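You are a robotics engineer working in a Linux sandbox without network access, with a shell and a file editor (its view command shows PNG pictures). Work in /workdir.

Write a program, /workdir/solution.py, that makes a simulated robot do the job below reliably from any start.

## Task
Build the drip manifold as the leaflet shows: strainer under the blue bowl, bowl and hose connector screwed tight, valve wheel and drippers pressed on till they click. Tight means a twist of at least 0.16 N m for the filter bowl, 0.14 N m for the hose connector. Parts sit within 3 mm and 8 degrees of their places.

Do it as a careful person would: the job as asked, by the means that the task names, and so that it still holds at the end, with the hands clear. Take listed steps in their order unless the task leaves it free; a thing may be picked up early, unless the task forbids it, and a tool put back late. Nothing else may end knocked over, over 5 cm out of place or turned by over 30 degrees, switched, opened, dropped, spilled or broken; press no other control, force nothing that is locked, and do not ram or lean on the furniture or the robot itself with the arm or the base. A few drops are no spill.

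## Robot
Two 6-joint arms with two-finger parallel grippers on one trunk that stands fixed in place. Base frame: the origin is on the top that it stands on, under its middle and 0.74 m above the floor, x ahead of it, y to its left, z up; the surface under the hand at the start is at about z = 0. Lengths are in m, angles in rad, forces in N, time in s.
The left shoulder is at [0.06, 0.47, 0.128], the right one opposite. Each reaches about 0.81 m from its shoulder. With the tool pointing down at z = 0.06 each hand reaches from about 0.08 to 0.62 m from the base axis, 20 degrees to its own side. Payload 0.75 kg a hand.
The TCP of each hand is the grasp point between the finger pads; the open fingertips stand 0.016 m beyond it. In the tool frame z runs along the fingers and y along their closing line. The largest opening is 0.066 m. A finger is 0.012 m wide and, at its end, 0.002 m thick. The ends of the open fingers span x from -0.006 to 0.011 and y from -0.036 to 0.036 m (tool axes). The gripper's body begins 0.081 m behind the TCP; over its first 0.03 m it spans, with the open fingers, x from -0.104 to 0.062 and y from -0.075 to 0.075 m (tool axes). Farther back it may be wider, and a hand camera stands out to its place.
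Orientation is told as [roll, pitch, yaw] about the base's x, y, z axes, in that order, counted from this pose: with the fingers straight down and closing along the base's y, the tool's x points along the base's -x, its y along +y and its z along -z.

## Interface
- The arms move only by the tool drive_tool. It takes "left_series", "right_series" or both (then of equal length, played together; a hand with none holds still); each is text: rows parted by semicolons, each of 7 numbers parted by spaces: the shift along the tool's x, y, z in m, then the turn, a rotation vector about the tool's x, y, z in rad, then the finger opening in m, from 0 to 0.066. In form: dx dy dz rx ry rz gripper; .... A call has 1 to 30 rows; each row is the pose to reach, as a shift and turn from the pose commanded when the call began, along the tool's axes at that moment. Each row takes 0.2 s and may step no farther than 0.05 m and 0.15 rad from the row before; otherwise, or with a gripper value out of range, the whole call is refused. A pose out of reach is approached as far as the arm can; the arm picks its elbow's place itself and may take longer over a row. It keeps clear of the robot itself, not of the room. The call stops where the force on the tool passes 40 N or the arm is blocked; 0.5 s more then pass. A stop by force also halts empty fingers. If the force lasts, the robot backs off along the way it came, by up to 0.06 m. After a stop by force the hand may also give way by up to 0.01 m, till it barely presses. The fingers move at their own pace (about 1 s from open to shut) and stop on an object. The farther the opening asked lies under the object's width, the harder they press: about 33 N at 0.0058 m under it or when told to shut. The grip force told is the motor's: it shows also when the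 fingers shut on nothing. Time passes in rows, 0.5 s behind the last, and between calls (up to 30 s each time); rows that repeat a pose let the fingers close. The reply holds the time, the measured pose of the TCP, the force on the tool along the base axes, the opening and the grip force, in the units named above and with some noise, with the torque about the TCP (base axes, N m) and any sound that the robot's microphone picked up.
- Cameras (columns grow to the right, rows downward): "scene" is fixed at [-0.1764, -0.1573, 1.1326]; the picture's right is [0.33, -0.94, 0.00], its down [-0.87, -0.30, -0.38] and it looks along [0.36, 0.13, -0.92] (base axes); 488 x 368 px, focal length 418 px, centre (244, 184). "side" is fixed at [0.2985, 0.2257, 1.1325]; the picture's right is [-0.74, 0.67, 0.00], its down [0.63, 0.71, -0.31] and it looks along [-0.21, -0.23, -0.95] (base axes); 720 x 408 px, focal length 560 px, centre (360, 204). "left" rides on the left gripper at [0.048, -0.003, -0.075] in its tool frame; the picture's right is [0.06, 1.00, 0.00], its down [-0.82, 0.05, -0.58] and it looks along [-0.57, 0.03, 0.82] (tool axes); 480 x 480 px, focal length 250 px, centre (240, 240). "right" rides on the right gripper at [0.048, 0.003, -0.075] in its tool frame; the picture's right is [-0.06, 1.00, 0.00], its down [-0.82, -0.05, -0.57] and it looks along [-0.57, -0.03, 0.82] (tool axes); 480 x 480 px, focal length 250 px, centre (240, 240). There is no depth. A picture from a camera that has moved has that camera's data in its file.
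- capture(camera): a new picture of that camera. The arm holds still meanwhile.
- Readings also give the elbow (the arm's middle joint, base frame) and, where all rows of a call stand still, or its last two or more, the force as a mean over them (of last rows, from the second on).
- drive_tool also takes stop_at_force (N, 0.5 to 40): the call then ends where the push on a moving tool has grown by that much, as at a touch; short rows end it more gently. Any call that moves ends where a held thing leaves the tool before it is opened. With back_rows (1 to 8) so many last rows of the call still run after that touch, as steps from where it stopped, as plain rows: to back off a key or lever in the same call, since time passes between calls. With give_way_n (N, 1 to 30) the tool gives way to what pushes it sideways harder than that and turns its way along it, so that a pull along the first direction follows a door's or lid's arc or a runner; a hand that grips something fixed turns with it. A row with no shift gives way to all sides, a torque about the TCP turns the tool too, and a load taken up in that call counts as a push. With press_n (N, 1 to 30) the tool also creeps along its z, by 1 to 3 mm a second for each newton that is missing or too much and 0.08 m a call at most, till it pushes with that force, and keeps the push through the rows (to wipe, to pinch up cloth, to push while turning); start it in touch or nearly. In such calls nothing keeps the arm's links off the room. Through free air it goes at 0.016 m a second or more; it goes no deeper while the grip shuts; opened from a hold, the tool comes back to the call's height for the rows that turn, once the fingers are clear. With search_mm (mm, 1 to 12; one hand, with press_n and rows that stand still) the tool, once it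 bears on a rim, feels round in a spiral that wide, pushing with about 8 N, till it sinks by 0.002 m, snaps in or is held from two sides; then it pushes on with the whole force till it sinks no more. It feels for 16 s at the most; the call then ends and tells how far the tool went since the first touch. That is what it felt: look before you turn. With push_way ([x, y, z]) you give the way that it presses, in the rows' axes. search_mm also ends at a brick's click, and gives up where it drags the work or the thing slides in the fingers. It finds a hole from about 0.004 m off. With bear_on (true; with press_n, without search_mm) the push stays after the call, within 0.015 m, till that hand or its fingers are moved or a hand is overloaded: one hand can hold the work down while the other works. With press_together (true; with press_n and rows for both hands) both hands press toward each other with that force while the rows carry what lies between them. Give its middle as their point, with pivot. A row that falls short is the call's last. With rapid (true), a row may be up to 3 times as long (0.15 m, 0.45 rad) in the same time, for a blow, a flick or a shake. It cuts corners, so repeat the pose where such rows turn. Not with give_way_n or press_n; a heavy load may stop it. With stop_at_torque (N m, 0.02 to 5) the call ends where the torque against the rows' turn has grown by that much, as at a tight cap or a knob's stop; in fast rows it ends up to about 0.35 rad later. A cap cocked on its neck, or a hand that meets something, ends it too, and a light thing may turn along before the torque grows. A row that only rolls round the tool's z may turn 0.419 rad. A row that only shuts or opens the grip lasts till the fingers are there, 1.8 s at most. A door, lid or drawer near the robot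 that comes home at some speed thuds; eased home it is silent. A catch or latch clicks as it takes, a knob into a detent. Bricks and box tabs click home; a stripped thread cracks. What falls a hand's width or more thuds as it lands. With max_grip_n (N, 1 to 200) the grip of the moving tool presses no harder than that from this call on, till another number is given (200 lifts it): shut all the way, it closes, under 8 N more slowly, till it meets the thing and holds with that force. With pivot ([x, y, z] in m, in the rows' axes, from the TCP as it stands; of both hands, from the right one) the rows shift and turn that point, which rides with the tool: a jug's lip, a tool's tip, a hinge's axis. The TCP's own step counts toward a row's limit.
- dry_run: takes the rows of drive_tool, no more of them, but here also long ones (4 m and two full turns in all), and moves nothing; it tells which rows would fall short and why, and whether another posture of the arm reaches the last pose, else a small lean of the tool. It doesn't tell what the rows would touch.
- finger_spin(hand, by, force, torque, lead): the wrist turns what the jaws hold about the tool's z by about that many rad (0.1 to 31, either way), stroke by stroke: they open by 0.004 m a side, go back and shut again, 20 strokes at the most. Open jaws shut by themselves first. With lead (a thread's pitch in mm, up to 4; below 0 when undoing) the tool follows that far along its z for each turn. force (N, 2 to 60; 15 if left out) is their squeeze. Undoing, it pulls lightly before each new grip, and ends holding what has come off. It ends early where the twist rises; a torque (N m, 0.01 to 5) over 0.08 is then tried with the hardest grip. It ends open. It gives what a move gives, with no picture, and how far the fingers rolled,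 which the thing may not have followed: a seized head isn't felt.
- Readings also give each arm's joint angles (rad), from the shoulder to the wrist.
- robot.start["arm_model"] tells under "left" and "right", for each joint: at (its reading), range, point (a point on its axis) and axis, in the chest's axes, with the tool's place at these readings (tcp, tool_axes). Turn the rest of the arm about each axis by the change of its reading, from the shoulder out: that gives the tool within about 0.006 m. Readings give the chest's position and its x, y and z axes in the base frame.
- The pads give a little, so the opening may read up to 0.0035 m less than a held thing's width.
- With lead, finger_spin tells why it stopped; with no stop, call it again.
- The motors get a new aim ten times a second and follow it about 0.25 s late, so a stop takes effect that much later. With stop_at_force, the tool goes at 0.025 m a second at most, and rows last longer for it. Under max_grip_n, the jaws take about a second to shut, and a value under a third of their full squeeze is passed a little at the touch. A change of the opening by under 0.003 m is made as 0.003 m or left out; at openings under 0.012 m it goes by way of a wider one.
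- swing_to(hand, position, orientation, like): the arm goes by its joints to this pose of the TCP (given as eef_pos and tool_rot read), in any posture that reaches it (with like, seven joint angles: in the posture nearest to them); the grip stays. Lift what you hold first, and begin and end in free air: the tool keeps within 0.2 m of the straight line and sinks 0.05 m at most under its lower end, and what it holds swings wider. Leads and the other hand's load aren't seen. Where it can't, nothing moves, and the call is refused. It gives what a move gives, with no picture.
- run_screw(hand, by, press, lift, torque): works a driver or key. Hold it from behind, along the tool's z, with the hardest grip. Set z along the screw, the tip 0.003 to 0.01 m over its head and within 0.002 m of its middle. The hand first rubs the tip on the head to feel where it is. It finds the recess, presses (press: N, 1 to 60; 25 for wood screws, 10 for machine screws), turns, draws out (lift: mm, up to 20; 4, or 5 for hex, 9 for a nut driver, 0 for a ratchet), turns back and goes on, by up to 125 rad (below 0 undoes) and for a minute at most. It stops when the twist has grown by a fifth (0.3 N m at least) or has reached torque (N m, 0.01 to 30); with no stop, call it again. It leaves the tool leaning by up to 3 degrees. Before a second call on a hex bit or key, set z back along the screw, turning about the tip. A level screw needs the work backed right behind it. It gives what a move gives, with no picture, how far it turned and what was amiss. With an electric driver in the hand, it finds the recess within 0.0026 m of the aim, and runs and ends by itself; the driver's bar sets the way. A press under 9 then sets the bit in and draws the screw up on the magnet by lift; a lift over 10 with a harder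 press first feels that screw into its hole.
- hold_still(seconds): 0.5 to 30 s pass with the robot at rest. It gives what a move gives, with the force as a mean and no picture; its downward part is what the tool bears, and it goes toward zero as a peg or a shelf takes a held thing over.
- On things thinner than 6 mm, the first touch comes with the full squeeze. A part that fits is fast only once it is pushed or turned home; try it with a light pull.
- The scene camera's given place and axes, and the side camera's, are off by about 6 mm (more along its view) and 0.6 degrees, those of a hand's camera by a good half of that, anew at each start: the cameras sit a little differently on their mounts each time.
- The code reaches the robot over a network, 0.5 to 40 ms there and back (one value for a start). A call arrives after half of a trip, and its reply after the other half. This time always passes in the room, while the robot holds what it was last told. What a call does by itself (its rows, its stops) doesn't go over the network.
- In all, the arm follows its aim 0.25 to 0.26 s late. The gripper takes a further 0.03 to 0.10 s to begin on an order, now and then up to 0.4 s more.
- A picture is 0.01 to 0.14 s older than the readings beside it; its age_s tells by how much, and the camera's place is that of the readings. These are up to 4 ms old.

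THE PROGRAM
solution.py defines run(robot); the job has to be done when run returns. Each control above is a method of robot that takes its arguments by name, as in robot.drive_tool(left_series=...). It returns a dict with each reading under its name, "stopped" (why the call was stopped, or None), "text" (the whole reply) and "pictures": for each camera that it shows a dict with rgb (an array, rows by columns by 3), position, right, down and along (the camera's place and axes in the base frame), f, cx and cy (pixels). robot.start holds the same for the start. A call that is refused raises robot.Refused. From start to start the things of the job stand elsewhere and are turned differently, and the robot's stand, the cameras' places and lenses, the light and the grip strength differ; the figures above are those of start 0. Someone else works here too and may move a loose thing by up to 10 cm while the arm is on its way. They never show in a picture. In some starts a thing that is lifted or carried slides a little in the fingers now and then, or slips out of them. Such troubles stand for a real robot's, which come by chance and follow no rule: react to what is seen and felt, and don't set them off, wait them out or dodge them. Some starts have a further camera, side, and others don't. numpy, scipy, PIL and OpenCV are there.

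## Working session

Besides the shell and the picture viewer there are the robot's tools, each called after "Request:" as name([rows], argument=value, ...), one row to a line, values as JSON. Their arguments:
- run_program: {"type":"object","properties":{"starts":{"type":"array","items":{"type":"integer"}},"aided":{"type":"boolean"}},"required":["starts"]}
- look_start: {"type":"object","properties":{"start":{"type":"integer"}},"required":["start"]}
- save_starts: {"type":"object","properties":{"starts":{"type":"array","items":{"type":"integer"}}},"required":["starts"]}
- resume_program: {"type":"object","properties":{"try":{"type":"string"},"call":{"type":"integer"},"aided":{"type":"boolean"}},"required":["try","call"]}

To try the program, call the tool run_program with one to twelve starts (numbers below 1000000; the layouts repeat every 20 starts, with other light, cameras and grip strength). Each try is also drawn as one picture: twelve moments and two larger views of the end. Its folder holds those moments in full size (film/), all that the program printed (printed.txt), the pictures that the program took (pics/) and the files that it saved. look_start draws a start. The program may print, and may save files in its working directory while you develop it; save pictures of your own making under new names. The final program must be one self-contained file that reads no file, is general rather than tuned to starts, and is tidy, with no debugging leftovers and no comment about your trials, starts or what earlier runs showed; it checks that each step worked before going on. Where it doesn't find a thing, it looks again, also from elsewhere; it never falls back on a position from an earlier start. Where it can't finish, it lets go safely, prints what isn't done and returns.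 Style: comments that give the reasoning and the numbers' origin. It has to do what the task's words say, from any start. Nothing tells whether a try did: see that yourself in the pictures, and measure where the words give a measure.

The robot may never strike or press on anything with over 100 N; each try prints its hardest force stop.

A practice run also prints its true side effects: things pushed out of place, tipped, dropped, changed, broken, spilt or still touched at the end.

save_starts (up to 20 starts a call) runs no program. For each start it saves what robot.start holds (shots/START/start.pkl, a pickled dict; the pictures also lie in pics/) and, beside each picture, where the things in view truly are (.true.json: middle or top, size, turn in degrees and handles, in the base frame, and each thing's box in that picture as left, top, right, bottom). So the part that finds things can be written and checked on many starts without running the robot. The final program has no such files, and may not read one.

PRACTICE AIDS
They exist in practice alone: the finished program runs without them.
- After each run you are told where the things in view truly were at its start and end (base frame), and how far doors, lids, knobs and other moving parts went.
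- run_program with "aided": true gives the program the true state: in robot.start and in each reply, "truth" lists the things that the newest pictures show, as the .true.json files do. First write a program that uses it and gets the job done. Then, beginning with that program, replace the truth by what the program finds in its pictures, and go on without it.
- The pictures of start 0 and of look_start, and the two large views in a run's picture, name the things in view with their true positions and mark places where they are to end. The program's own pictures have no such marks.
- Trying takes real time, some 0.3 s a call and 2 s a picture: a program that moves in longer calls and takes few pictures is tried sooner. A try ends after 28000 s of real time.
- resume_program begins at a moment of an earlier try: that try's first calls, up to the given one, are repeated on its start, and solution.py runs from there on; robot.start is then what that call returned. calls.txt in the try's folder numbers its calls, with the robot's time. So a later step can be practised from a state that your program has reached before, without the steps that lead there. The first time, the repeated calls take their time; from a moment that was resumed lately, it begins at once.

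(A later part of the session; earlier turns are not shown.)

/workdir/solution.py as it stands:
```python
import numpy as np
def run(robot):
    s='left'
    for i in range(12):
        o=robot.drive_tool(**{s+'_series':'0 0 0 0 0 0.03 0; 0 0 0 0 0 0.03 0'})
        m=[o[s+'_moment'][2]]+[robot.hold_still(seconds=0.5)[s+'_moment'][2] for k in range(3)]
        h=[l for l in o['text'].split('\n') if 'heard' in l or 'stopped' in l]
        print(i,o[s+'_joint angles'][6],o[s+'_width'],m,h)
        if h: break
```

```bash
cd /workdir && cat src/20_vision.py src/25_finding.py
```

```text
# ----------------------------------------------------------------------------------------------
# Vision: predict the outlines of known shapes in a picture, and move the shapes (or the camera)
# till the outlines lie on the picture's edges.
# ----------------------------------------------------------------------------------------------

class View:
    """A picture and the pose of its camera (x right, y down, z along the view)."""

    def __init__(self, picture):
        self.rgb = picture["rgb"]
        self.focal = picture["f"]
        self.centre = np.array([picture["cx"], picture["cy"]]) - 0.5  # pixels count from their middles
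        axes = np.stack([picture["right"], picture["down"], picture["along"]], 1)
        self.pose = frame(picture["position"], Rotation.from_matrix(axes).as_matrix())
        self.smooth = cv2.GaussianBlur(self.rgb.astype(np.float32), (0, 0), 0.6)
        self.hidden = np.zeros(self.rgb.shape[:2], np.uint8)
        self.slope_cache, self.tones, self.nearest = {}, None, None  # worked out when first needed

    def local(self, points):
        return (points - self.pose[:3, 3]) @ self.pose[:3, :3]

    def pixels(self, points):
        p = self.local(points)
        return self.centre + self.focal * p[..., :2] / np.maximum(p[..., 2:], 1e-3)

    def rays(self, pixels):
        flat = (pixels - self.centre) / self.focal
        return unit(np.concatenate([flat, np.ones_like(flat[..., :1])], -1) @ self.pose[:3, :3].T)

    def on_level(self, pixels, height):
        rays = self.rays(pixels)
        return self.pose[:3, 3] + rays * (height - self.pose[2, 3]) / np.minimum(rays[..., 2:], -1e-3)

    def shows(self, points, border=4):
        uv = self.pixels(points)
        size = np.array(self.rgb.shape[1::-1])
        inside = (self.local(points)[..., 2] > 0.02) & ((uv > border) & (uv < size - 1 - border)).all(-1)
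        index = np.clip(uv.round().astype(int), 0, size - 1)
        return inside & (self.hidden[index[..., 1], index[..., 0]] == 0)

    def flow(self, points, pivot):
        """Pixels that the points move for each unit of a twist about the pivot: n x 2 x 6."""
        p = self.local(points)
        R = self.pose[:3, :3]
        shift = self.focal / p[:, 2, None, None] * (R.T[:2] - (p[:, :2] / p[:, 2:])[..., None] * R[:, 2])
        return np.concatenate([shift, np.cross((points - pivot)[:, None], shift)], 2)

    def slopes(self, blur):
        """Gradients of the log colours, scaled so that a step edge gives its own height."""
        if blur not in self.slope_cache:
            log = cv2.GaussianBlur(np.log(self.smooth + DARK), (0, 0), blur)
            both = np.concatenate([np.gradient(log, axis=1), np.gradient(log, axis=0)], 2)
            self.slope_cache[blur] = both * (2.5 * blur + 1) * (self.hidden[..., None] == 0)
        return self.slope_cache[blur]

    def hide_fingers(self, tool, opening):
        """Masks each finger, and its knuckle, which stands out over the front edge."""
        front, tip, heel = FINGER[0], FINGER[2], FINGER[5]
        knuckle = MM * np.array([(21.8, 5, -38), (21.8, 31, -38)])
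        beyond = [(0, 0.1, -0.06), (-0.04, 0.006, -0.07)]
        for side in (1, -1):
            for outline in ([front, tip + (0, 0.0015, 0), tip, FINGER[3], heel, beyond[1], beyond[0]],
                            [*knuckle, beyond[0], beyond[1]]):
                corners = (np.array(outline) + (0, opening / 2, 0)) * (1, side, 1)
                cv2.fillPoly(self.hidden, [self.pixels(placed(tool, corners)).round().astype(np.int32)], 1)
        self.hidden = cv2.dilate(self.hidden, np.ones((7, 7), np.uint8))


def solids(bodies):
    """The bodies' cones and boxes in the base frame, each with the index of its body."""
    cones, boxes = [np.zeros((0, 12))], []
    for i, body in enumerate(bodies):
        c, R = body.cones, body.pose[:3, :3]
        cones.append(np.c_[placed(body.pose, c[:, :3]), c[:, 3:6] @ R.T, c[:, 6:], np.full(len(c), i)])
        boxes += [(R, placed(body.pose, middle), half, stuff, i) for middle, half, stuff in body.boxes]
    return np.vstack(cones), boxes


def cast(eye, rays, cones, boxes):
    """Distance, stuff and body of what each ray meets first; the bench is body -1."""
    miss = 99.0
    hits = [np.where(rays[:, 2] < -1e-3, eye[2] / np.maximum(-rays[:, 2], 1e-3), miss - 1)[:, None]]
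    with np.errstate(all="ignore"):
        offset, axis = eye - cones[:, :3], cones[:, 3:6]
        z0, r0, z1, r1 = cones[:, 6:10].T
        eye_z, ray_z = (offset * axis).sum(1), rays @ axis.T
        # Squared distance from the axis along the ray: a t^2 + 2 b t + c.
        a, b, c = 1 - ray_z ** 2, rays @ offset.T - eye_z * ray_z, (offset ** 2).sum(1) - eye_z ** 2
        taper = (r1 - r0) / (z1 - z0)
        eye_r = r0 + taper * (eye_z - z0)
        a2, b2 = a - (taper * ray_z) ** 2, b - eye_r * taper * ray_z
        t = (-b2 - np.sqrt(b2 ** 2 - a2 * (c - eye_r ** 2))) / a2
        z = eye_z + t * ray_z
        nearest = np.where((z >= z0) & (z <= z1) & (t > 0), t, miss)
        for z, r in ((z0, r0), (z1, r1)):
            t = (z - eye_z) / ray_z
            nearest = np.where((t > 0) & (t < nearest) & ((a * t + 2 * b) * t + c <= r * r), t, nearest)
        hits.append(nearest)
        for R, middle, half, _, _ in boxes:
            start, way = (eye - middle) @ R, rays @ R
            t1, t2 = (-half - start) / way, (half - start) / way
            enter, leave = np.minimum(t1, t2).max(1), np.maximum(t1, t2).min(1)
            hits.append(np.where((enter < leave) & (enter > 0), enter, miss)[:, None])
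    hits = np.hstack(hits)
    first = hits.argmin(1)
    stuff = np.r_[STUFF["bench"], cones[:, 10], [b[3] for b in boxes]].astype(int)
    owner = np.r_[-1, cones[:, 11], [b[4] for b in boxes]].astype(int)
    return hits[np.arange(len(rays)), first], stuff[first], owner[first]


def creases(eye, cones, boxes, step):
    """Points and tangents on everything that could show as an edge: rims, flanks and box edges."""
    found, last_rim = [], None

    def add(points, tangents, owner):
        found.append(np.c_[points, np.broadcast_to(tangents, points.shape), np.full(len(points), owner)])

    def spread(n):
        return (np.arange(n)[:, None] + 0.5) / max(n, 1)

    for cone in cones:
        origin, axis, (z0, r0, z1, r1), owner = cone[:3], cone[3:6], cone[6:10], cone[11]
        eye_z = (eye - origin) @ axis
        to_eye = eye - origin - eye_z * axis
        near, side = unit(to_eye), np.cross(axis, unit(to_eye))
        for z, r in ((z0, r0), (z1, r1)):
            if last_rim != (*origin, z, r):
                last_rim = (*origin, z, r)
                angle = 2 * np.pi * spread(max(16, int(2 * np.pi * r / step)))
                cos, sin = np.cos(angle), np.sin(angle)
                add(origin + z * axis + r * (cos * near + sin * side), cos * side - sin * near, owner)
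        taper = (r1 - r0) / (z1 - z0)
        cos = np.clip((r0 + taper * (eye_z - z0)) / (np.linalg.norm(to_eye) + 1e-9), -1, 1)
        u = spread(int(np.ceil((z1 - z0) / step / 1.5)))
        for sin in np.sqrt(1 - cos ** 2) * np.array([-1, 1]):
            out = cos * near + sin * side
            add(origin + (z0 + u * (z1 - z0)) * axis + (r0 + u * (r1 - r0)) * out, axis + taper * out, owner)
    for R, middle, half, stuff, owner in boxes:
        for k in range(3):
            u = 2 * spread(int(half[k] / step)) - 1
            for signs in ((1, 1), (1, -1), (-1, 1), (-1, -1)):
                corners = np.roll(np.c_[u, np.tile(signs, (len(u), 1))], k, axis=1)
                if stuff == STUFF["slab"]:  # its foot is lost in its own shadow
                    corners = corners[corners[:, 2] > -1]
                add(middle + (corners * half) @ R.T, R[:, k], owner)
    found = np.vstack(found)
    return found[:, :3], unit(found[:, 3:6]), found[:, 6].astype(int)


class Edges:
    """Points of an outline, with the change of log colour expected along each one's normal."""

    def __init__(self, view, points, tangents, owner):
        self.points, self.owner = points, owner
        self.pixels = view.pixels(points)
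        along = unit(view.pixels(points + 1e-4 * tangents) - self.pixels)
        self.normals = np.c_[-along[:, 1], along[:, 0]]
        self.weights = np.zeros((len(points), 3))

    def keep(self, which):
        for name, values in vars(self).items():
            setattr(self, name, values[which])

    def expect(self, before, after):
        """Weights that turn the expected change into 1. Where the hues differ, brightness counts
        little, because shading and shadows change it."""
        change = LOG_COLOURS[after] - LOG_COLOURS[before]
        grey = change.mean(1, keepdims=True)
        hue = change - grey
        weights = hue + grey * np.where(np.linalg.norm(hue, axis=1, keepdims=True) > 0.25, 0.1, 1)
        self.weights = weights / (weights * change).sum(1, keepdims=True)


def outline(view, bodies, others=(), step=0.002):
    """The edges of the bodies that the view should show; the others only hide things."""
    eye = view.pose[:3, 3]
    points, tangents, owner = creases(eye, *solids(bodies), step)
    seen = view.shows(points)
    edges = Edges(view, points[seen], tangents[seen], owner[seen])
    # An edge is usable where the stuff changes right at it and then stays so for 2 px either way.
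    probes = edges.pixels + np.array([-0.15, 0.15, -2, 2])[:, None, None] * edges.normals
    distance, stuff, _ = cast(eye, view.rays(probes.reshape(-1, 2)), *solids([*bodies, *others]))
    distance, stuff = distance.reshape(4, -1), stuff.reshape(4, -1)
    in_front = np.abs(distance[:2].min(0) - np.linalg.norm(edges.points - eye, axis=1)) < 0.004
    usable = in_front & (stuff[0] != stuff[1]) & (stuff[0] == stuff[2]) & (stuff[1] == stuff[3])
    edges.keep(usable)
    edges.expect(stuff[0, usable], stuff[1, usable])
    return edges


def finger_outline(view, tool, opening):
    points, tangents = [], []
    for side in (1, -1):
        corners = placed(tool, (FINGER + (0, opening / 2, 0)) * (1, side, 1))
        for i, start, end, n in ((0, 0.45, 0.97, 22), (2, 0.25, 0.85, 8), (3, 0.04, 0.96, 16),
                                 (4, 0.04, 0.85, 16)):
            way = corners[i + 1] - corners[i]
            points.append(corners[i] + np.linspace(start, end, n)[:, None] * way)
            tangents.append(np.tile(side * unit(way), (n, 1)))
    points = np.vstack(points)
    edges = Edges(view, points, np.vstack(tangents), np.zeros(len(points), int))
    edges.expect(np.full(len(points), STUFF["black"]), np.full(len(points), STUFF["steel"]))
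    return edges


def measure(view, edges, reach):
    """How far along its normal (px) the best matching edge lies from each point; NaN for none."""
    along = np.arange(-reach - 2, reach + 2.01, 0.5)
    line = edges.pixels[:, None] + along[:, None] * edges.normals[:, None]
    sideways = edges.normals[:, None, ::-1] * (1, -1)
    colours = np.mean([cv2.remap(view.smooth, (line + k * sideways).astype(np.float32), None, cv2.INTER_LINEAR,
                                 borderMode=cv2.BORDER_REPLICATE) for k in (-1, 0, 1)], 0)
    log = np.log(colours + DARK)
    match, along = ((log[:, 4:] - log[:, :-4]) * edges.weights[:, None]).sum(2), along[2:-2]
    peak = np.pad((match[:, 1:-1] >= match[:, :-2]) & (match[:, 1:-1] > match[:, 2:]), ((0, 0), (1, 1)))
    score = np.where(peak & (match > 0.15), np.minimum(match, 0.8) * np.exp(-0.8 * (along / reach) ** 2), 0)
    best = score.argmax(1)
    # Logarithms pull an edge toward its dark side, so its exact place comes from the plain colours.
    index = np.clip(best[:, None] + np.arange(-2, 7), 0, colours.shape[1] - 1)
    near = np.take_along_axis(colours, index[..., None], 1)
    rise = np.maximum((np.diff(near, axis=1) * (near[:, -1:] - near[:, :1])).sum(2), 0) ** 2 + 1e-9
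    offset = along[best] + rise @ (0.5 * np.arange(8) - 1.75) / rise.sum(1)
    return np.where(score.max(1) > 0, offset, np.nan)


def rough_guesses(view, edges, flow, count):
    """Searches the unknowns (each of unit spread) for values that lay the edges onto the picture's:
    a swarm of guesses, of which the best are scattered ever less on an ever sharper picture."""
    rng = np.random.default_rng(0)
    some = rng.permutation(len(flow))[:160]
    flow = flow[some].reshape(-1, flow.shape[2])
    weights = (edges.normals[some, :, None] * edges.weights[some, None]).reshape(-1, 6).astype(np.float32)
    _, spread, basis = np.linalg.svd(flow / np.sqrt(len(some)), full_matrices=False)
    basis, spread = basis[spread > 0.2], spread[spread > 0.2]
    swarm = 1.2 * rng.standard_normal((2400, len(spread)))
    for blur in (5, 3, 3, 2, 1.2):
        pixels = edges.pixels[some] + (swarm @ basis @ flow.T).reshape(len(swarm), -1, 2)
        u, v = np.clip(pixels.round().astype(int), 0, np.array(view.rgb.shape[1::-1]) - 1).transpose(2, 0, 1)
        match = np.clip(np.einsum("gnc,nc->gn", view.slopes(blur)[v, u], weights), 0, 0.7).mean(1)
        best = swarm[np.argsort(0.002 * (swarm ** 2).sum(1) - match)[:40]]
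        scatter = np.minimum(0.5, 0.7 * blur / spread) * rng.random((1000, 1))
        swarm = np.vstack([best, np.tile(best, (25, 1)) + scatter * rng.standard_normal((1000, len(spread)))])
    guesses = []
    for guess in best:
        if len(guesses) < count and all(np.linalg.norm((guess - g) * spread) > 4 for g in guesses):
            guesses.append(guess)
    return [guess @ basis for guess in guesses]


class Fit:
    """Moves bodies, or the view itself, till the outline lies on the picture's edges.

    movers: bodies in the order of the outline's owners, and then perhaps the view.
    spread: their stacked twists for one standard deviation of each unknown.
    """
    EDGE_NOISE = 2.0  # px; one point is good to 0.3 px, but its neighbours share its error

    def __init__(self, view, movers, spread, predict, tries=2):
        self.view, self.movers, self.spread, self.predict = view, movers, spread, predict
        self.before = [mover.pose for mover in movers]
        nothing = np.zeros(spread.shape[1])
        edges, flow = self.linearised(nothing)
        results = [self.refined(nothing, (5, 3, 2))]
        unsure = len(flow) > 10 and np.sqrt((flow ** 2).sum((1, 2)).mean()) > 3
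        if unsure and tries and results[0][2].mean() < 0.8:
            results += [self.refined(guess, (6, 4, 3, 2)) for guess in rough_guesses(view, edges, flow, tries)]
        self.values, self.covariance, self.good, self.edges = max(
            results, key=lambda r: r[2].sum() * r[2].sum() / (len(r[2]) + 1) - 0.5 * r[0] @ r[0])
        self.apply(self.values)

    def apply(self, values):
        for mover, pose, twist in zip(self.movers, self.before, (self.spread @ values).reshape(-1, 6)):
            mover.pose = twisted(pose, twist)

    def undo(self):
        self.apply(0 * self.values)

    def linearised(self, values):
        self.apply(values)
        edges = self.predict()
        flows = []
        for i, mover in enumerate(self.movers):
            share = -1 if mover is self.view else (edges.owner == i)[:, None, None]
            flows.append(share * self.view.flow(edges.points, mover.pose[:3, 3]))
        return edges, np.concatenate(flows, 2) @ self.spread

    def refined(self, values, reaches):
        information = prior = np.eye(len(values))
        for reach in reaches:
            edges, flow = self.linearised(values)
            if not len(flow):
                return values, prior, np.zeros(0, bool), edges
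            offset = measure(self.view, edges, reach)
            found = ~np.isnan(offset)
            slope, offset = np.einsum("ni,nik->nk", edges.normals, flow), np.nan_to_num(offset)
            step = 0 * values
            for scale in np.geomspace(0.7 * reach, max(0.5, 0.2 * reach), 6):  # outliers fade out
                weight = found / (self.EDGE_NOISE * (1 + ((offset - slope @ step) / scale) ** 2)) ** 2
                information = prior + slope.T @ (weight[:, None] * slope)
                step = np.linalg.solve(information, slope.T @ (weight * offset) - values)
            values = values + step
        return values, np.linalg.inv(information), found & (np.abs(offset - slope @ step) < 1.2), edges

    def matches(self, owner=None):
        """How many of the expected edge points were found, and what share of them that is."""
        good = self.good if owner is None else self.good[self.edges.owner == owner]
        return int(good.sum()), good.sum() / max(len(good), 1)


# ----------------------------------------------------------------------------------------------
# Finding things anywhere in a picture, roughly, by their colours.
# ----------------------------------------------------------------------------------------------

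# Blueness, greenness and lightness (logarithms of ratios) beside the bench's own, and their spreads,
# as sampled in pictures of all cameras.
TONES = dict(bench=((0, 0, -0.1), (0.12, 0.06, 0.45)), slab=((-0.32, 0, 0.05), (0.1, 0.06, 0.28)),
             black=((-0.25, 0, -0.8), (0.13, 0.06, 0.38)), valve=((-0.25, 0, 0.1), (0.15, 0.15, 0.3)),
             wood=((-0.72, 0.085, 0.05), (0.17, 0.055, 0.4)), white=((-0.33, 0, 0.4), (0.1, 0.06, 0.18)),
             yellow=((-1.25, 0.32, 0), (0.3, 0.1, 0.45)), orange=((-1.4, 0.04, -0.4), (0.25, 0.09, 0.5)),
             red=((-1.25, -0.42, -0.45), (0.35, 0.17, 0.5)), green=((-0.25, 0.52, -0.35), (0.25, 0.17, 0.5)),
             blue=((0.58, 0, -0.3), (0.22, 0.1, 0.5)))


def tones(view):
    """The picture's tones beside the bench's, which is the bluest large area in front of the robot."""
    if view.tones is None:
        red, green, blue = np.log(view.smooth + DARK).transpose(2, 0, 1)
        tone = np.dstack([blue - red, green - (red + blue) / 2, (red + green + blue) / 3])
        points = np.mgrid[-0.05:0.4:0.01, -0.4:0.4:0.01, 0:1].reshape(3, -1).T
        u, v = view.pixels(points[view.shows(points)]).round().astype(int).T
        sample = tone[v, u][np.abs(tone[v, u, 0] - 0.35) < 0.25]  # no camera's cast is stronger
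        bench = (0.33, 0.02, 5.1)
        if len(sample) > 30:
            bench = np.median(sample[sample[:, 0] >= np.median(sample[:, 0])], 0)
        view.tones = (tone - bench).astype(np.float32)
    return view.tones


def unlikeness(tone, stuff):
    middle, spread = np.float32(TONES[stuff])
    return (((tone - middle) / spread) ** 2).sum(-1)


def shows_stuff(view, stuff):
    """The pixels that are more like this stuff than like any other. White shades into grey."""
    if view.nearest is None:
        view.nearest = np.argmin([unlikeness(tones(view), name) for name in TONES], 0)
    names = ("white", "slab", "valve") if stuff == "white" else (stuff,)
    return np.isin(view.nearest, [list(TONES).index(name) for name in names]) & (view.hidden == 0)


def border(body, grow):
    """Points round the top face of a body's first box, so much outside (or inside) its edge."""
    middle, half, _ = body.boxes[0]
    u, v = np.linspace(-1, 1, 10), np.linspace(-1, 1, 6)
    ring = [(a, s) for a in u for s in (-1, 1)] + [(s, b) for b in v for s in (-1, 1)]
    return middle + np.c_[ring * (half[:2] + grow), np.full(len(ring), half[2])]


def landmarks(body):
    """Groups of points of a large thing, each with the tone that it should show."""
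    stuff = dict(manifold="slab", board="wood", leaflet="white")[body.name]
    groups = [(stuff, border(body, -0.008)), ("bench", border(body, 0.012))]
    if body.name == "manifold":  # the light valve and the wide dark filter head tell its ends apart
        ring = np.c_[np.cos(np.arange(8) * np.pi / 4), np.sin(np.arange(8) * np.pi / 4), np.zeros(8)]
        pipe = [(u, 0, 52) for u in (-160, -145, -60, -50, 10, 30, 50, 70, 115, 135, 155)]
        groups += [("black", MM * np.array(pipe)), ("valve", MM * (9 * ring + (VALVE, 0, 62))),
                   ("black", MM * (17 * ring + (FILTER, 0, 60)))]
    return groups


def find_large(view, body):
    """Where on the bench the body's landmarks fit the view best, and how well (0 to 1): a swarm of
    guesses at x, y and yaw, of which the best are scattered ever less."""
    rng = np.random.default_rng(0)
    groups = [(np.exp(-0.4 * unlikeness(tones(view), stuff)), placed(body.rest, points))
              for stuff, points in landmarks(body)]
    swarm = rng.uniform((-0.6, -0.55, -np.pi), (0.65, 0.55, np.pi), (30000, 3))
    swarm = swarm[view.shows(swarm * (1, 1, 0), -60)]
    if len(swarm) < 100:
        return 0.0, None
    distance = np.linalg.norm(swarm[:, :2].mean(0) - view.pose[:2, 3]) + view.pose[2, 3]
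    for blur in (0.012, 0.008, 0.005, 0.003, 0.002, 0.001):
        cos, sin = np.cos(swarm[:, 2:]), np.sin(swarm[:, 2:])
        score = np.ones(len(swarm))
        for like, (x, y, z) in ((like, points.T) for like, points in groups):
            points = np.dstack([swarm[:, :1] + cos * x - sin * y, swarm[:, 1:2] + sin * x + cos * y, 0 * cos + z])
            soft = cv2.GaussianBlur(np.where(view.hidden, 0.3, like), (0, 0), blur * view.focal / distance)
            seen = cv2.remap(soft, view.pixels(points).astype(np.float32), None, cv2.INTER_LINEAR, borderValue=0.3)
            score *= seen.mean(1)
        if body.name == "leaflet":  # it is set up to be read from the robot's place
            score *= swarm[:, 1] * cos[:, 0] > swarm[:, 0] * sin[:, 0]
        best = swarm[np.argsort(-score)[:150]]
        scatter = rng.standard_normal((3000, 3)) * blur * (1.5, 1.5, 10) * rng.random((3000, 1))
        scatter[::4, 2] += np.pi
        swarm = np.vstack([best, np.tile(best, (20, 1)) + scatter])
    x, y, yaw = best[0]
    return score.max() ** (1 / len(groups)), frame((x, y, 0), turn(yaw * UP)) @ body.rest


def silhouette(view, part, others=()):
    """A grid of pixels round a part, and at which of them its own colour should show."""
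    middle = placed(part.pose, part.height / 2 * UP)
    size = 1.3 * np.hypot(part.radius, part.height / 2) * view.focal / max(view.local(middle)[2], 0.03)
    pixels = (view.pixels(middle) + size * np.mgrid[-1:1:30j, -1:1:30j].reshape(2, -1).T).round().astype(int)
    pixels = pixels[((pixels >= 0) & (pixels < view.rgb.shape[1::-1])).all(1)]
    pixels = pixels[view.hidden[pixels[:, 1], pixels[:, 0]] == 0]
    _, stuff, owner = cast(view.pose[:3, 3], view.rays(pixels), *solids([part, *others]))
    return pixels, (owner == 0) & (stuff == STUFF[part.colour])


def colour_share(view, part, others):
    """What share of the part shows its colour where it is thought to be; None if it is out of sight."""
    pixels, own = silhouette(view, part, others)
    if own.sum() < 40 or not view.shows(placed(part.pose, part.height / 2 * UP), -10):
        return None
    return shows_stuff(view, part.colour)[pixels[own, 1], pixels[own, 0]].mean()


def blobs(view, part, others):
    """Patches of a part's colour and size that the other things do not explain, each as a mask, its
    middle pixel and the height of what lies under it."""
    mask = cv2.morphologyEx(shows_stuff(view, part.colour).astype(np.uint8), cv2.MORPH_OPEN, np.ones((3, 3)))
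    eye, (v, u) = view.pose[:3, 3], np.nonzero(mask[::3, ::3])
    if not len(u):
        return
    rays = view.rays(3.0 * np.c_[u, v])
    distance, stuff, owner = (np.concatenate(column) for column in zip(*(
        cast(eye, rays[i:i + 2000], *solids(others)) for i in range(0, len(rays), 2000))))
    like = [STUFF[part.colour], STUFF["white"]] + [STUFF[name] for name in (
        ("slab", "valve", "steel", "barb", "black", "mesh") if part.colour == "white" else ("brass",))]
    explained = np.zeros_like(mask)
    explained[3 * v, 3 * u] = np.isin(stuff, like) | (distance > 1.5 * eye[2] + 0.25)
    mask[cv2.dilate(explained, np.ones((7, 7))) > 0] = 0
    join = int(0.014 * view.focal / eye[2]) if part.colour == "yellow" else 2  # across the strainer's mesh
    count, labels = cv2.connectedComponents(cv2.dilate(mask, np.ones((join + 1, join + 1))))
    for label in range(1, count):
        patch = (labels == label) & (mask > 0)
        middle = np.mean(np.nonzero(patch), 1)[::-1]
        ray = view.rays(middle[None])
        depth = cast(eye, ray, *solids([body for body in others if body.boxes]))[0][0]
        area = patch.sum() * (depth / view.focal) ** 2
        if 0.25 < area / (np.pi * part.radius ** 2) < 7 and patch.sum() > 8:
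            yield patch, middle, (eye + depth * ray[0])[2]


def resting_poses(view, part, patch, middle, ground):
    """The ways in which the part may rest at a patch, each with how well it covers it, best first."""
    ways = [(np.eye(3), part.height / 2)]
    if part.body_height > 0.9 * part.height:  # it has a flat top to stand on
        ways.append((turn((np.pi, 0, 0)), part.height / 2))
    ways += [(turn(yaw * UP) @ turn((0, np.pi / 2, 0)), part.radius) for yaw in np.arange(16) * np.pi / 8]
    found = []
    for axes, height in ways:
        aim = middle
        for _ in range(2):  # the second time with its own middle pixel on the patch's
            part.pose = frame(view.on_level(aim, ground + height) - axes[:, 2] * part.height / 2, axes)
            pixels, own = silhouette(view, part)
            aim = aim + middle - pixels[own].mean(0) if own.any() else aim
        shown = patch[pixels[:, 1], pixels[:, 0]]
        found.append(((own & shown).sum() / max((own | shown).sum(), 1), part.pose))
    part.pose = None
    return sorted(found, key=lambda entry: -entry[0])
```

```bash
cd /workdir && cat exp/replay.py exp/t6.py sub.py build.sh; ls runs exp; ls runs/010_start0 | head -30; sed -n 1,140p runs/010_start0/log.txt | cut -c1-220
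```

```text
import sys,os,pickle,types
class End(BaseException): pass
class Fake:
    class Refused(Exception): pass
    def __init__(s,d,upto=None):
        s.log=pickle.load(open(d+'/log.pkl','rb')); s.start=s.log[0][2]; s.i=0; s.upto=upto or len(s.log)-1
    def __getattr__(s,n):
        def f(**kw):
            if s.i>=s.upto: raise End()
            s.i+=1; m,k,o=s.log[s.i]
            assert m==n,(s.i,m,n)
            return o
        return f
def load(d,fresh=False):
    src=open('/workdir/solution.py' if fresh else d+'/solution.py').read()
    M=types.ModuleType('m'); exec(compile(src,'sol','exec'),M.__dict__); return M
def replay(d,upto=None,fresh=False):
    d='/workdir/runs/'+[x for x in sorted(os.listdir('/workdir/runs')) if x.startswith(d)][0]
    M=load(d,fresh); r=Fake(d,upto); j=M.Job(r)
    try: j.build()
    except End: pass
    except M.Setback as e: print('setback',e)
    return M,j,r
import sys; sys.path.insert(0,'/workdir/exp')
from lib import *
np.set_printoptions(suppress=True,linewidth=220,formatter={'float':lambda x:f'{x:.0f}'})
WS=pickle.load(open('exp/layouts.pkl','rb'))
def desc(arm,pose,w,part,op):
    q=arm.joints_for(shifted(pose,0.015*UP)); g=Clearance(w,arm,[part],op)(q)
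    yaw=np.degrees(wrapped(heading(pose[:3,1])-np.pi/2-heading(pose[:3,3]-arm.chain.shoulder)))
    lean=np.degrees(np.arcsin(pose[2,0]))
    return f'{arm.side[0]}{arm.reach(pose[:3,3])*100:.0f}/{yaw:.0f}/{lean:.0f}'+(f'/g{g*1000:.0f}' if g<0.0145 else '')
for s in map(int,sys.argv[1:]) if sys.argv[1:] else range(20):
    d=pickle.load(open(f'shots/{s}/start.pkl','rb'))
    class R: pass
    r=R(); r.start=d; w=World(r); t0=time.time(); P=Planner(w)
    for b,T in zip((w.manifold,w.board,w.leaflet,*w.parts),WS[s]): b.pose=T
    w.wide_views=[(x,shows_stuff(x,'bench')) for x in (View(d['pictures']['scene']),View(d['pictures']['side']))]
    print('layout',s)
    sup=min(w.arms,key=lambda a:a.reach(w.board.position))
    parts=w.parts[:4]+sorted(w.parts[4:],key=lambda p:-sup.reach(p.position) if p.pose is not None else 0)
    for p in parts:
        if p.pose is None: print('  ',p.name,'unknown'); continue
        out=f'   {p.colour:6s}'
        try:
            for k in range(3):
                arm,pose=P.fetch(p); out+=' take '+desc(arm,pose,w,p,approach_opening(p)); ih=inverse(pose)@p.pose
                arm.q=arm.joints_for(pose)
                if arm in P.fitters(p) and slant(ih)<MOST_SLANT[p.fit]+0.08:
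                    b=P.placing(arm,p,ih,P.seat(p)); out+=' seat '+(desc(arm,b[1],w,p,p.grip_width+0.014) if b else 'NONE'); break
                b=P.relay(arm,p,ih)
                p.pose=b[1]@ih; out+=f' put {b[0]*1000} '+desc(arm,b[1],w,p,p.grip_width+0.014)
        except Setback as e: out+=f' SETBACK {e}'
        p.on_manifold=frame(p.seat); print(out)
    print('   time',round(time.time()-t0,1))
def sub(f,a,b):
    f='/workdir/src/'+f if '/' not in f else f
    s=open(f).read(); assert s.count(a)==1,(f,a,s.count(a)); open(f,'w').write(s.replace(a,b))
def between(f,a,b,new):
    f='/workdir/src/'+f if '/' not in f else f
    s=open(f).read(); i=s.index(a); j=s.index(b,i+1) if b else len(s); open(f,'w').write(s[:i]+new+s[j:])
#!/bin/bash
# build.sh [extra files]: concatenates the modules into solution.py
cd /workdir; cat src/[0-9]*.py "$@" > solution.py; python3 -m py_compile solution.py && wc -l solution.py
exp:
a5.py
a5b.py
a5c.py
armfit.py
armfit2.py
base.py
calman.py
calman2.py
calman3.py
calman4.py
calpart.py
col.py
col2.py
col3.py
dbg.py
e1.py
e2.py
e3.py
e4.py
e5.py
e6.py
e7.py
fing0.py
fing1.py
gr.py
init0.pkl
jl.py
jn.py
jn2.py
kin.py
kp.py
kp2.py
layouts.pkl
lf.py
lib.py
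ov0.py
poses.pkl
rect.py
replay.py
t1.py
t2.py
t3.py
t4.py
t5.py
t6.py
t7.py
v1.py
vis.py

runs:
002_start37
003_start0
004_start0
005_start0
006_start0
007_start0
007_start23
008_start0
009_start0
010_start0
011_start0
012_start0
013_start0
calls.txt
d0008.jpg
d0012.jpg
d0014.jpg
d0017.jpg
d0020.jpg
d0022.jpg
d0029.jpg
d0034.jpg
d0037.jpg
d0039.jpg
d0048.jpg
d0052.jpg
d0057.jpg
d0060.jpg
d0062.jpg
d0069.jpg
d0074.jpg
d0077.jpg
d0079.jpg
d0089.jpg
d0101.jpg
d0105.jpg
d0111.jpg
d0126.jpg
d0141.jpg
d0156.jpg
d0171.jpg
d0186.jpg
d0199.jpg
   5   go l [281.8 359.4 302.5] yaw -34 lean -0
   6   go r [ 160.6 -247.8  291.6] yaw 89 lean 22
   8  look r loc=1 [(644, 0.9), (143, 0.96)] bias [-0.  -0.  -0.1] man [ 156.5 -171.5] -97.8 t=13
   9   go r [ 278.9 -359.9  300.3] yaw 35 lean 0
  10   go l [159.8 250.7 288.8] yaw -89 lean 23
  12  look l loc=1 [(255, 0.85), (169, 1.0)] bias [ 0.  0. -0.] man [ 156.8 -171.6] -98.2 t=21
  12   find yellow None
  12   find blue foot [150.8 287.9   9. ] axis [0. 0.] up 1.00
  12   find orange foot [139.  139.3   9. ] axis [0. 0.] up 1.00
  12   find white foot [ 49.2 100.1   9. ] axis [0. 0.] up 1.00
  12   find red foot [ 70.4 309.4   9. ] axis [0. 0.] up 1.00
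  12   find green foot [ 58.7 160.5   9. ] axis [0. 0.] up 1.00
  12   find green foot [ 62.4 210.2   9. ] axis [0. 0.] up 1.00
  12   find red foot [ 66.6 259.7   9. ] axis [0. 0.] up 1.00
  12   find yellow None
  12 == strainer loose
  13   go l [160.5 250.1 289.7] yaw -89 lean 23
  14  look l loc=1 [(258, 0.86), (173, 1.0)] bias [-0.   0.1  0. ] man [ 156.9 -171.7] -98.2 t=26
  14   find yellow None
  15   go l [279.8 359.3 301.3] yaw -35 lean 0
  16   go r [ 161.  -250.9  288.6] yaw 88 lean 23
  17  look r loc=1 [(640, 0.9), (119, 0.86)] bias [-0.  0. -0.] man [ 156.9 -171.7] -98.2 t=34
  17   find yellow foot [144.6 214.2   9. ] axis [0. 0.] up 1.00
  17 == strainer loose
  18   go r [ 280.  -359.3  301.8] yaw 35 lean -0
  19   go l [145.  211.2 112.9] yaw -75 lean -0
  20  look l loc=1 [(332, 0.78), (107, 1.0)] bias [-0.  -0.   0.1] man [ 157.3 -172.4] -98.1 t=44
  20   resting yellow ok=1 92 0.88 foot [144.  213.8   9. ] axis [0. 0.] 
  22  look l loc=1 [(182, 0.79), (62, 1.0)] bias [ 0.1 -0.1  0. ] man [ 157.2 -172. ] -98.0 t=46
  22   resting yellow ok=1 150 0.93 foot [143.8 214.3   9. ] axis [0. 0.] 
  23   hover 0.15
  25   jaws 0 -> 20.9 10.2
  26 == strainer held
  28   go l [103.7  47.7  87.4] yaw -90 lean -0
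  29  look l loc=1 [(201, 0.76), (64, 1.0)] bias [-0.   0.1  0.1] man [ 156.9 -171.5] -97.9 t=61
  29   held yellow ok=1 111 0.97 foot [ 2.1  0.1 55.6] axis [ 0.2 -0.3] | seat foot [-122.1  -85.2  -34.8] axis [-0.4 -0.1] [([0.105, 0.049, 0.062], 0, 76.0, [0.033, 0.09])]
  31   push 3 foot [104.9  47.7  -0.5] axis [-0.1  0.4] F [ 0.5 -0.7  8.6] M [13. -3. -1.] roll -0.141 lag 0 w 20.9
  32   jaws 36 -> 36.1 0.1
  34  look l loc=1 [(255, 0.74), (65, 1.0)] bias [-0.1  0.  -0.1] man [ 156.9 -171.7] -97.9 t=67
  34   resting yellow ok=1 116 0.93 foot [104.4  48.   -0. ] axis [0. 0.] 
  34 == strainer loose
  35   go l [279.7 360.7 301.6] yaw -34 lean -0
  36   go r [105.8  49.6  97.7] yaw 90 lean 0
  37  look r loc=1 [(49, 0.8), (100, 0.93)] bias [ 0.  -0.1  0. ] man [ 157.1 -171.8] -97.8 t=77
  37   resting yellow ok=1 103 0.96 foot [104.5  46.7  -0. ] axis [0. 0.] 
  39  look r loc=1 [(26, 0.74), (79, 0.91)] bias [-0.1  0.  -0.1] man [ 157.4 -171.6] -97.8 t=78
  39   resting yellow ok=1 138 0.89 foot [104.8  46.6  -0.1] axis [0. 0.] 
  41   hover 0.25
  43   jaws 0 -> 20.9 10.1
  44 == strainer held
  47   go r [170.8 -81.6 154.2] yaw 67 lean -0
  48  look r loc=1 [(155, 0.86), (6, 1.0)] bias [ 0.   0.1 -0. ] man [ 157.  -171.4] -97.8 t=90
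  48   held yellow ok=1 112 0.97 foot [ 1.7 -0.1 56. ] axis [-0.3  0.1] | seat foot [ 0.2  1.1 30.1] axis [ 0.2 -0.1] [([0.174, -0.084, 0.127], 0, 53.0, [0.099, 0.155])]
  51   hover 0.36
  52  look r loc=1 [(144, 0.83), (2, 1.0)] bias [-0.   0.1 -0. ] man [ 156.8 -171.4] -97.8 t=94
  52   held yellow ok=1 113 0.97 foot [ 1.7 -0.1 56.1] axis [-0.3  0.1] | seat foot [-0.9  0.4 17.6] axis [ 0.8 -0.2] [([0.173, -0.083, 0.114], 1, 53.0, [0.086, 0.143])]
  53   push 0 foot [ 0.5 -0.9 10. ] axis [-0.2  0.2] F [0.6 1.9 2.8] M [-4.  1. -1.] roll 0.145 lag 1 w 20.9
  53 == strainer started
  54   push 3 foot [ 1.  -0.7 -0.2] axis [-0.2  0.1] F [2.3 2.  2.2] M [-19.  -1.   3.] roll 0.145 lag 2 w 20.9
  55   jaws 36 -> 36.1 0.1
  57  look r loc=1 [(236, 0.88), (64, 1.0)] bias [ 0.  0. -0.] man [ 156.7 -171.5] -97.9 t=99
  57   seated yellow ok=1 103 1.00 foot [ 1.  -0.6 -0.9] axis [-0.4  0.1] [([0.172, -0.084, 0.096], 0, 53.0, [0.068, 0.124])]
  57 == filter bowl loose
  58   go r [ 280.5 -358.9  302.4] yaw 34 lean -1
  59   go l [153.5 283.6 121.6] yaw -60 lean 8
  60  look l loc=1 [(123, 0.79), (138, 1.0)] bias [ 0.  -0.2  0. ] man [ 156.7 -171.2] -97.8 t=110
  60   resting blue ok=1 100 0.88 foot [146.7 289.4   8.9] axis [0. 0.] 
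  62  look l loc=1 [(44, 0.81), (82, 1.0)] bias [ 0.  -0.3 -0.1] man [ 156.7 -171. ] -97.8 t=112
  62   resting blue ok=1 99 0.77 foot [146.4 289.4   8.8] axis [0. 0.] 
  64   hover 0.55
  66   jaws 0 -> 42.2 32.7
  67 == filter bowl held
  68   go l [287.    3.   87.1] yaw -60 lean 8
  69  look l loc=1 [(32, 0.52), (0, 0.0)] bias [ 0.   0.1 -0. ] man [ 156.8 -171.6] -97.8 t=122
  69   held blue ok=1 85 0.89 foot [-6.2 -0.2 57. ] axis [ 8.4 -0. ] | seat foot [-102.6  104.4  -37.7] axis [ 0.  -0.1] [([0.29, 0.004, 0.06], 0, 86.0, [0.028, 0.092])]
  71   push 3 foot [286.1   4.6   1.2] axis [-0.3  0.4] F [-2.   4.2  6.5] M [ 0.  4. -1.] roll 0.040 lag 0 w 42.2
  72   jaws 57 -> 57.2 0.1
  74  look l loc=1 [(38, 0.51), (0, 0.0)] bias [ 0.  0. -0.] man [ 156.9 -171.6] -97.8 t=128
  74   resting blue ok=1 124 0.95 foot [285.7   4.5  -0. ] axis [0. 0.] 
  74 == filter bowl loose
  75   go l [279.4 359.9 304.2] yaw -34 lean -1
  76   go r [287.7   2.3 104.9] yaw 60 lean 1
  77  look r loc=1 [(31, 0.69), (11, 0.58)] bias [-0.1 -0.1  0. ] man [ 157.6 -171.2] -97.8 t=137
  77   resting blue ok=1 112 0.87 foot [286.5   4.6  -0.1] axis [0. 0.] 
  79  look r loc=0 [(11, 0.65), (0, 0.0)] bias [0. 0. 0.] man [ 157.6 -171.2] -97.8 t=138
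  79   resting blue ok=1 128 0.91 foot [286.9   4.2  -0.1] axis [0. 0.] 
  82   hover 0.41
  84   jaws 0 -> 42.2 32.8
  85 == filter bowl held
  88   go r [169.5 -81.8 159.5] yaw 68 lean -0
  89  look r loc=1 [(114, 0.8), (75, 1.0)] bias [ 0.1  0.  -0.1] man [ 157.5 -171.2] -97.8 t=152
  89   held blue ok=1 99 0.89 foot [ 1.   0.2 57.5] axis [-0.4 -0.4] | seat foot [ 0.8 -0.2 34.9] axis [-0.1  0. ] [([0.172, -0.084, 0.135], 0, 93.0, [0.103, 0.168])]
 100   hover 0.06
 101  look r loc=1 [(102, 0.84), (74, 1.0)] bias [ 0.   0.1 -0.1] man [ 157.5 -171.2] -97.8 t=163
 101   held blue ok=1 101 0.91 foot [ 0.9  0.2 57.5] axis [-0.4 -0.3] | seat foot [-0.7 -0.  16.8] axis [ 0.8 -0.3] [([0.173, -0.083, 0.117], 1, 94.0, [0.085, 0.15])]
 102   push 0 foot [-0.8  0.2 11.9] axis [ 0.3 -0.2] F [-0.5 -0.4  1.6] M [-8.  2.  2.] roll 0.137 lag 3 w 42.2
 102 == filter bowl started
 103   push 4 foot [0.1 0.2 8.9] axis [ 0.1 -0.2] F [-0.9 -1.5  4.6] M [-1. 10.  3.] roll 0.136 lag 4 w 42.2
 104   push 5 foot [0.1 0.2 8.9] axis [ 0.1 -0.2] F [-0.1 -0.1  7.1] M [-6. 14.  2.] roll 0.136 lag 2 w 42.2
 105  look r loc=1 [(104, 0.81), (74, 1.0)] bias [ 0. -0. -0.] man [ 157.5 -171.3] -97.8 t=166
 105   held blue ok=1 94 0.91 foot [ 1.6  0.3 57.5] axis [-1.  -0.3] | seat foot [ 0.9 -0.1  8.9] axis [-0.5  0. ] [([0.173, -0.084, 0.109], 0, 93.0, [0.077, 0.141])]
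 106   push 4 foot [ 0.9 -0.4  8.7] axis [-0.6  0.2] F [-1.2 -4.1  1.8] M [39.  7. 10.] roll 0.431 lag 8 w 42.2
 107   push 4 foot [ 0.5 -0.8  8.6] axis [-0.3  0.5] F [-0.3 -2.5  3.9] M [-3. 12.  2.] roll 0.733 lag 7 w 42.2
 108   push 4 foot [ 0.2 -1.   8.6] axis [-0.2  0.6] F [-0.7 -5.3  0.9] M [59. -1.  8.] roll 1.028 lag 11 w 42.2
 109   push 4 foot [ 0.1 -0.9  8.2] axis [-0.1  0.6] F [-0.6 -5.5  1.3] M [ 59. -10.   3.] roll 1.326 lag 11 w 42.2
 110   push 4 foot [-0.2 -0.8  8.1] axis [0.1 0.6] F [-1.  -5.4  1.8] M [ 62. -22.   7.] roll 1.625 lag 10 w 42.2
 110 total 1.5
 111  look r loc=1 [(305, 0.83), (5, 0.45)] bias [-0.  -0.1 -0.1] man [ 157.5 -171.3] -97.8 t=175
 111   held blue ok=1 96 0.89 foot [ 1.7  0.4 57.3] axis [-0.8 -0.5] | seat foot [ 0.2 -0.6  8.2] axis [0.1 0.2] [([0.173, -0.084, 0.109], 0, 7.0, [0.076, 0.141])]
 112   jaws 57 -> 57.2 0.1
 115   jaws 0 -> 42.2 33.0
 116   push 4 foot [-0.8 -0.4  8.2] axis [0.2 0.4] F [-0.6  2.8 -3.1] M [ -9. -15.   3.] roll -1.086 lag 15 w 42.2
 117   push 4 foot [-0.9 -0.2  8. ] axis [0.3 0.3] F [ 1.1  1.3 -7.7] M [-8. -3.  5.] roll -0.778 lag 9 w 42.2
 118   push 4 foot [-1.   0.2  7.9] axis [0.4 0.2] F [-0.8 -6.2  4.9] M [-6. 25.  6.] roll -0.473 lag 6 w 42.2
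 119   push 4 foot [-0.9  0.5  7.8] axis [0.4 0.1] F [-0.7 -4.3  3.1] M [24.  2.  6.] roll -0.175 lag 10 w 42.2
 120   push 4 foot [-0.8  0.6  7.7] axis [0.3 0.1] F [-0.3 -2.8  3.8] M [ 19. -12.   5.] roll 0.127 lag 10 w 42.2
 121   push 4 foot [-0.4  1.   7.5] axis [ 0.2 -0.1] F [-0.1 -4.9  3.6] M [36. 23.  3.] roll 0.426 lag 11 w 42.2
 122   push 4 foot [-0.2  1.2  7.3] axis [ 0.2 -0.1] F [-0.7 -4.5  3.9] M [44. 18.  6.] roll 0.728 lag 9 w 42.2
 123   push 4 foot [0.  1.2 7.2] axis [ 0.1 -0.1] F [-0.2 -5.6  3.4] M [51. 16.  2.] roll 1.022 lag 13 w 42.2
 124   push 4 foot [0.4 1.  7. ] axis [ 0.  -0.2] F [-1.1 -6.9  2.4] M [48. -1.  4.] roll 1.323 lag 11 w 42.2
 125   push 4 foot [0.7 0.9 6.9] axis [-0.1 -0.2] F [-0.2 -4.9  0.4] M [62. -9.  9.] roll 1.623 lag 9 w 42.2
 125 total 4.499999999999999
 126  look r loc=1 [(301, 0.83), (2, 0.2)] bias [ 0.  -0.2 -0.2] man [ 157.5 -171.4] -97.8 t=206
 126   held blue ok=1 105 0.96 foot [ 1.6  0.5 56.7] axis [-0.7 -0.7] | seat foot [ 0.1 -0.7  6.8] axis [0.2 0.2] [([0.173, -0.084, 0.107], 0, -163.0, [0.075, 0.139])]
 127   jaws 57 -> 57.2 0.1
 130   jaws 0 -> 41.1 32.8
 131   push 4 foot [-0.4 -0.2  6.6] axis [ 0.2 -0. ] F [ 0.2 -6.6  3.1] M [29. -7.  6.] roll -1.076 lag 9 w 41.1
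 132   push 4 foot [-0.3  0.1  6.5] axis [ 0.  -0.1] F [-2.5 -7.7  2.9] M [ 39. -34.   8.] roll -0.777 lag 13 w 41.1
 133   push 4 foot [-0.3  0.3  6.2] axis [-0.1 -0.2] F [-1.9 -6.7  2.8] M [ 28. -41.   6.] roll -0.471 lag 9 w 41.1
 134   push 4 foot [-0.3  0.4  6.1] axis [-0.  -0.2] F [-0.6 -4.8  1.6] M [ 3. 13.  8.] roll -0.167 lag 8 w 41.1
 135   push 4 foot [-0.3  0.6  6. ] axis [ 0.1 -0.3] F [-1.2 -4.7  2.1] M [14. -2.  6.] roll 0.133 lag 9 w 41.1
 136   push 4 foot [-0.   0.6  5.8] axis [ 0.  -0.2] F [-1.  -3.4  1.3] M [34. -2.  2.] roll 0.433 lag 8 w 41.1
 137   push 4 foot [0.4 0.7 5.5] axis [-0.3 -0.1] F [-0.6 -4.9  2.4] M [44. 15.  6.] roll 0.727 lag 14 w 41.1
 138   push 4 foot [0.5 0.9 5.3] axis [-0.2 -0.1] F [-0.5 -1.9  2.6] M [13. 27.  7.] roll 1.033 lag 7 w 41.1
 139   push 4 foot [0.6 0.9 5.2] axis [-0.1 -0.1] F [-0.9 -4.6  2.6] M [26. -9. 10.] roll 1.328 lag 10 w 41.1
 140   push 4 foot [0.8 0.8 5. ] axis [-0.1 -0.2] F [ 0.  -0.4  0.4] M [64. -4.  7.] roll 1.631 lag 5 w 41.1
 140 total 7.499999999999997
 141  look r loc=1 [(285, 0.83), (2, 0.22)] bias [-0. -0. -0.] man [ 157.5 -171.4] -97.8 t=237
 141   held blue ok=1 100 0.91 foot [ 1.   0.2 55.4] axis [-0.8 -0.4] | seat foot [ 0.2 -0.6  5.1] axis [0.2 0.2] [([0.173, -0.084, 0.106], 0, 25.0, [0.074, 0.138])]
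 142   jaws 57 -> 57.2 0.1
```

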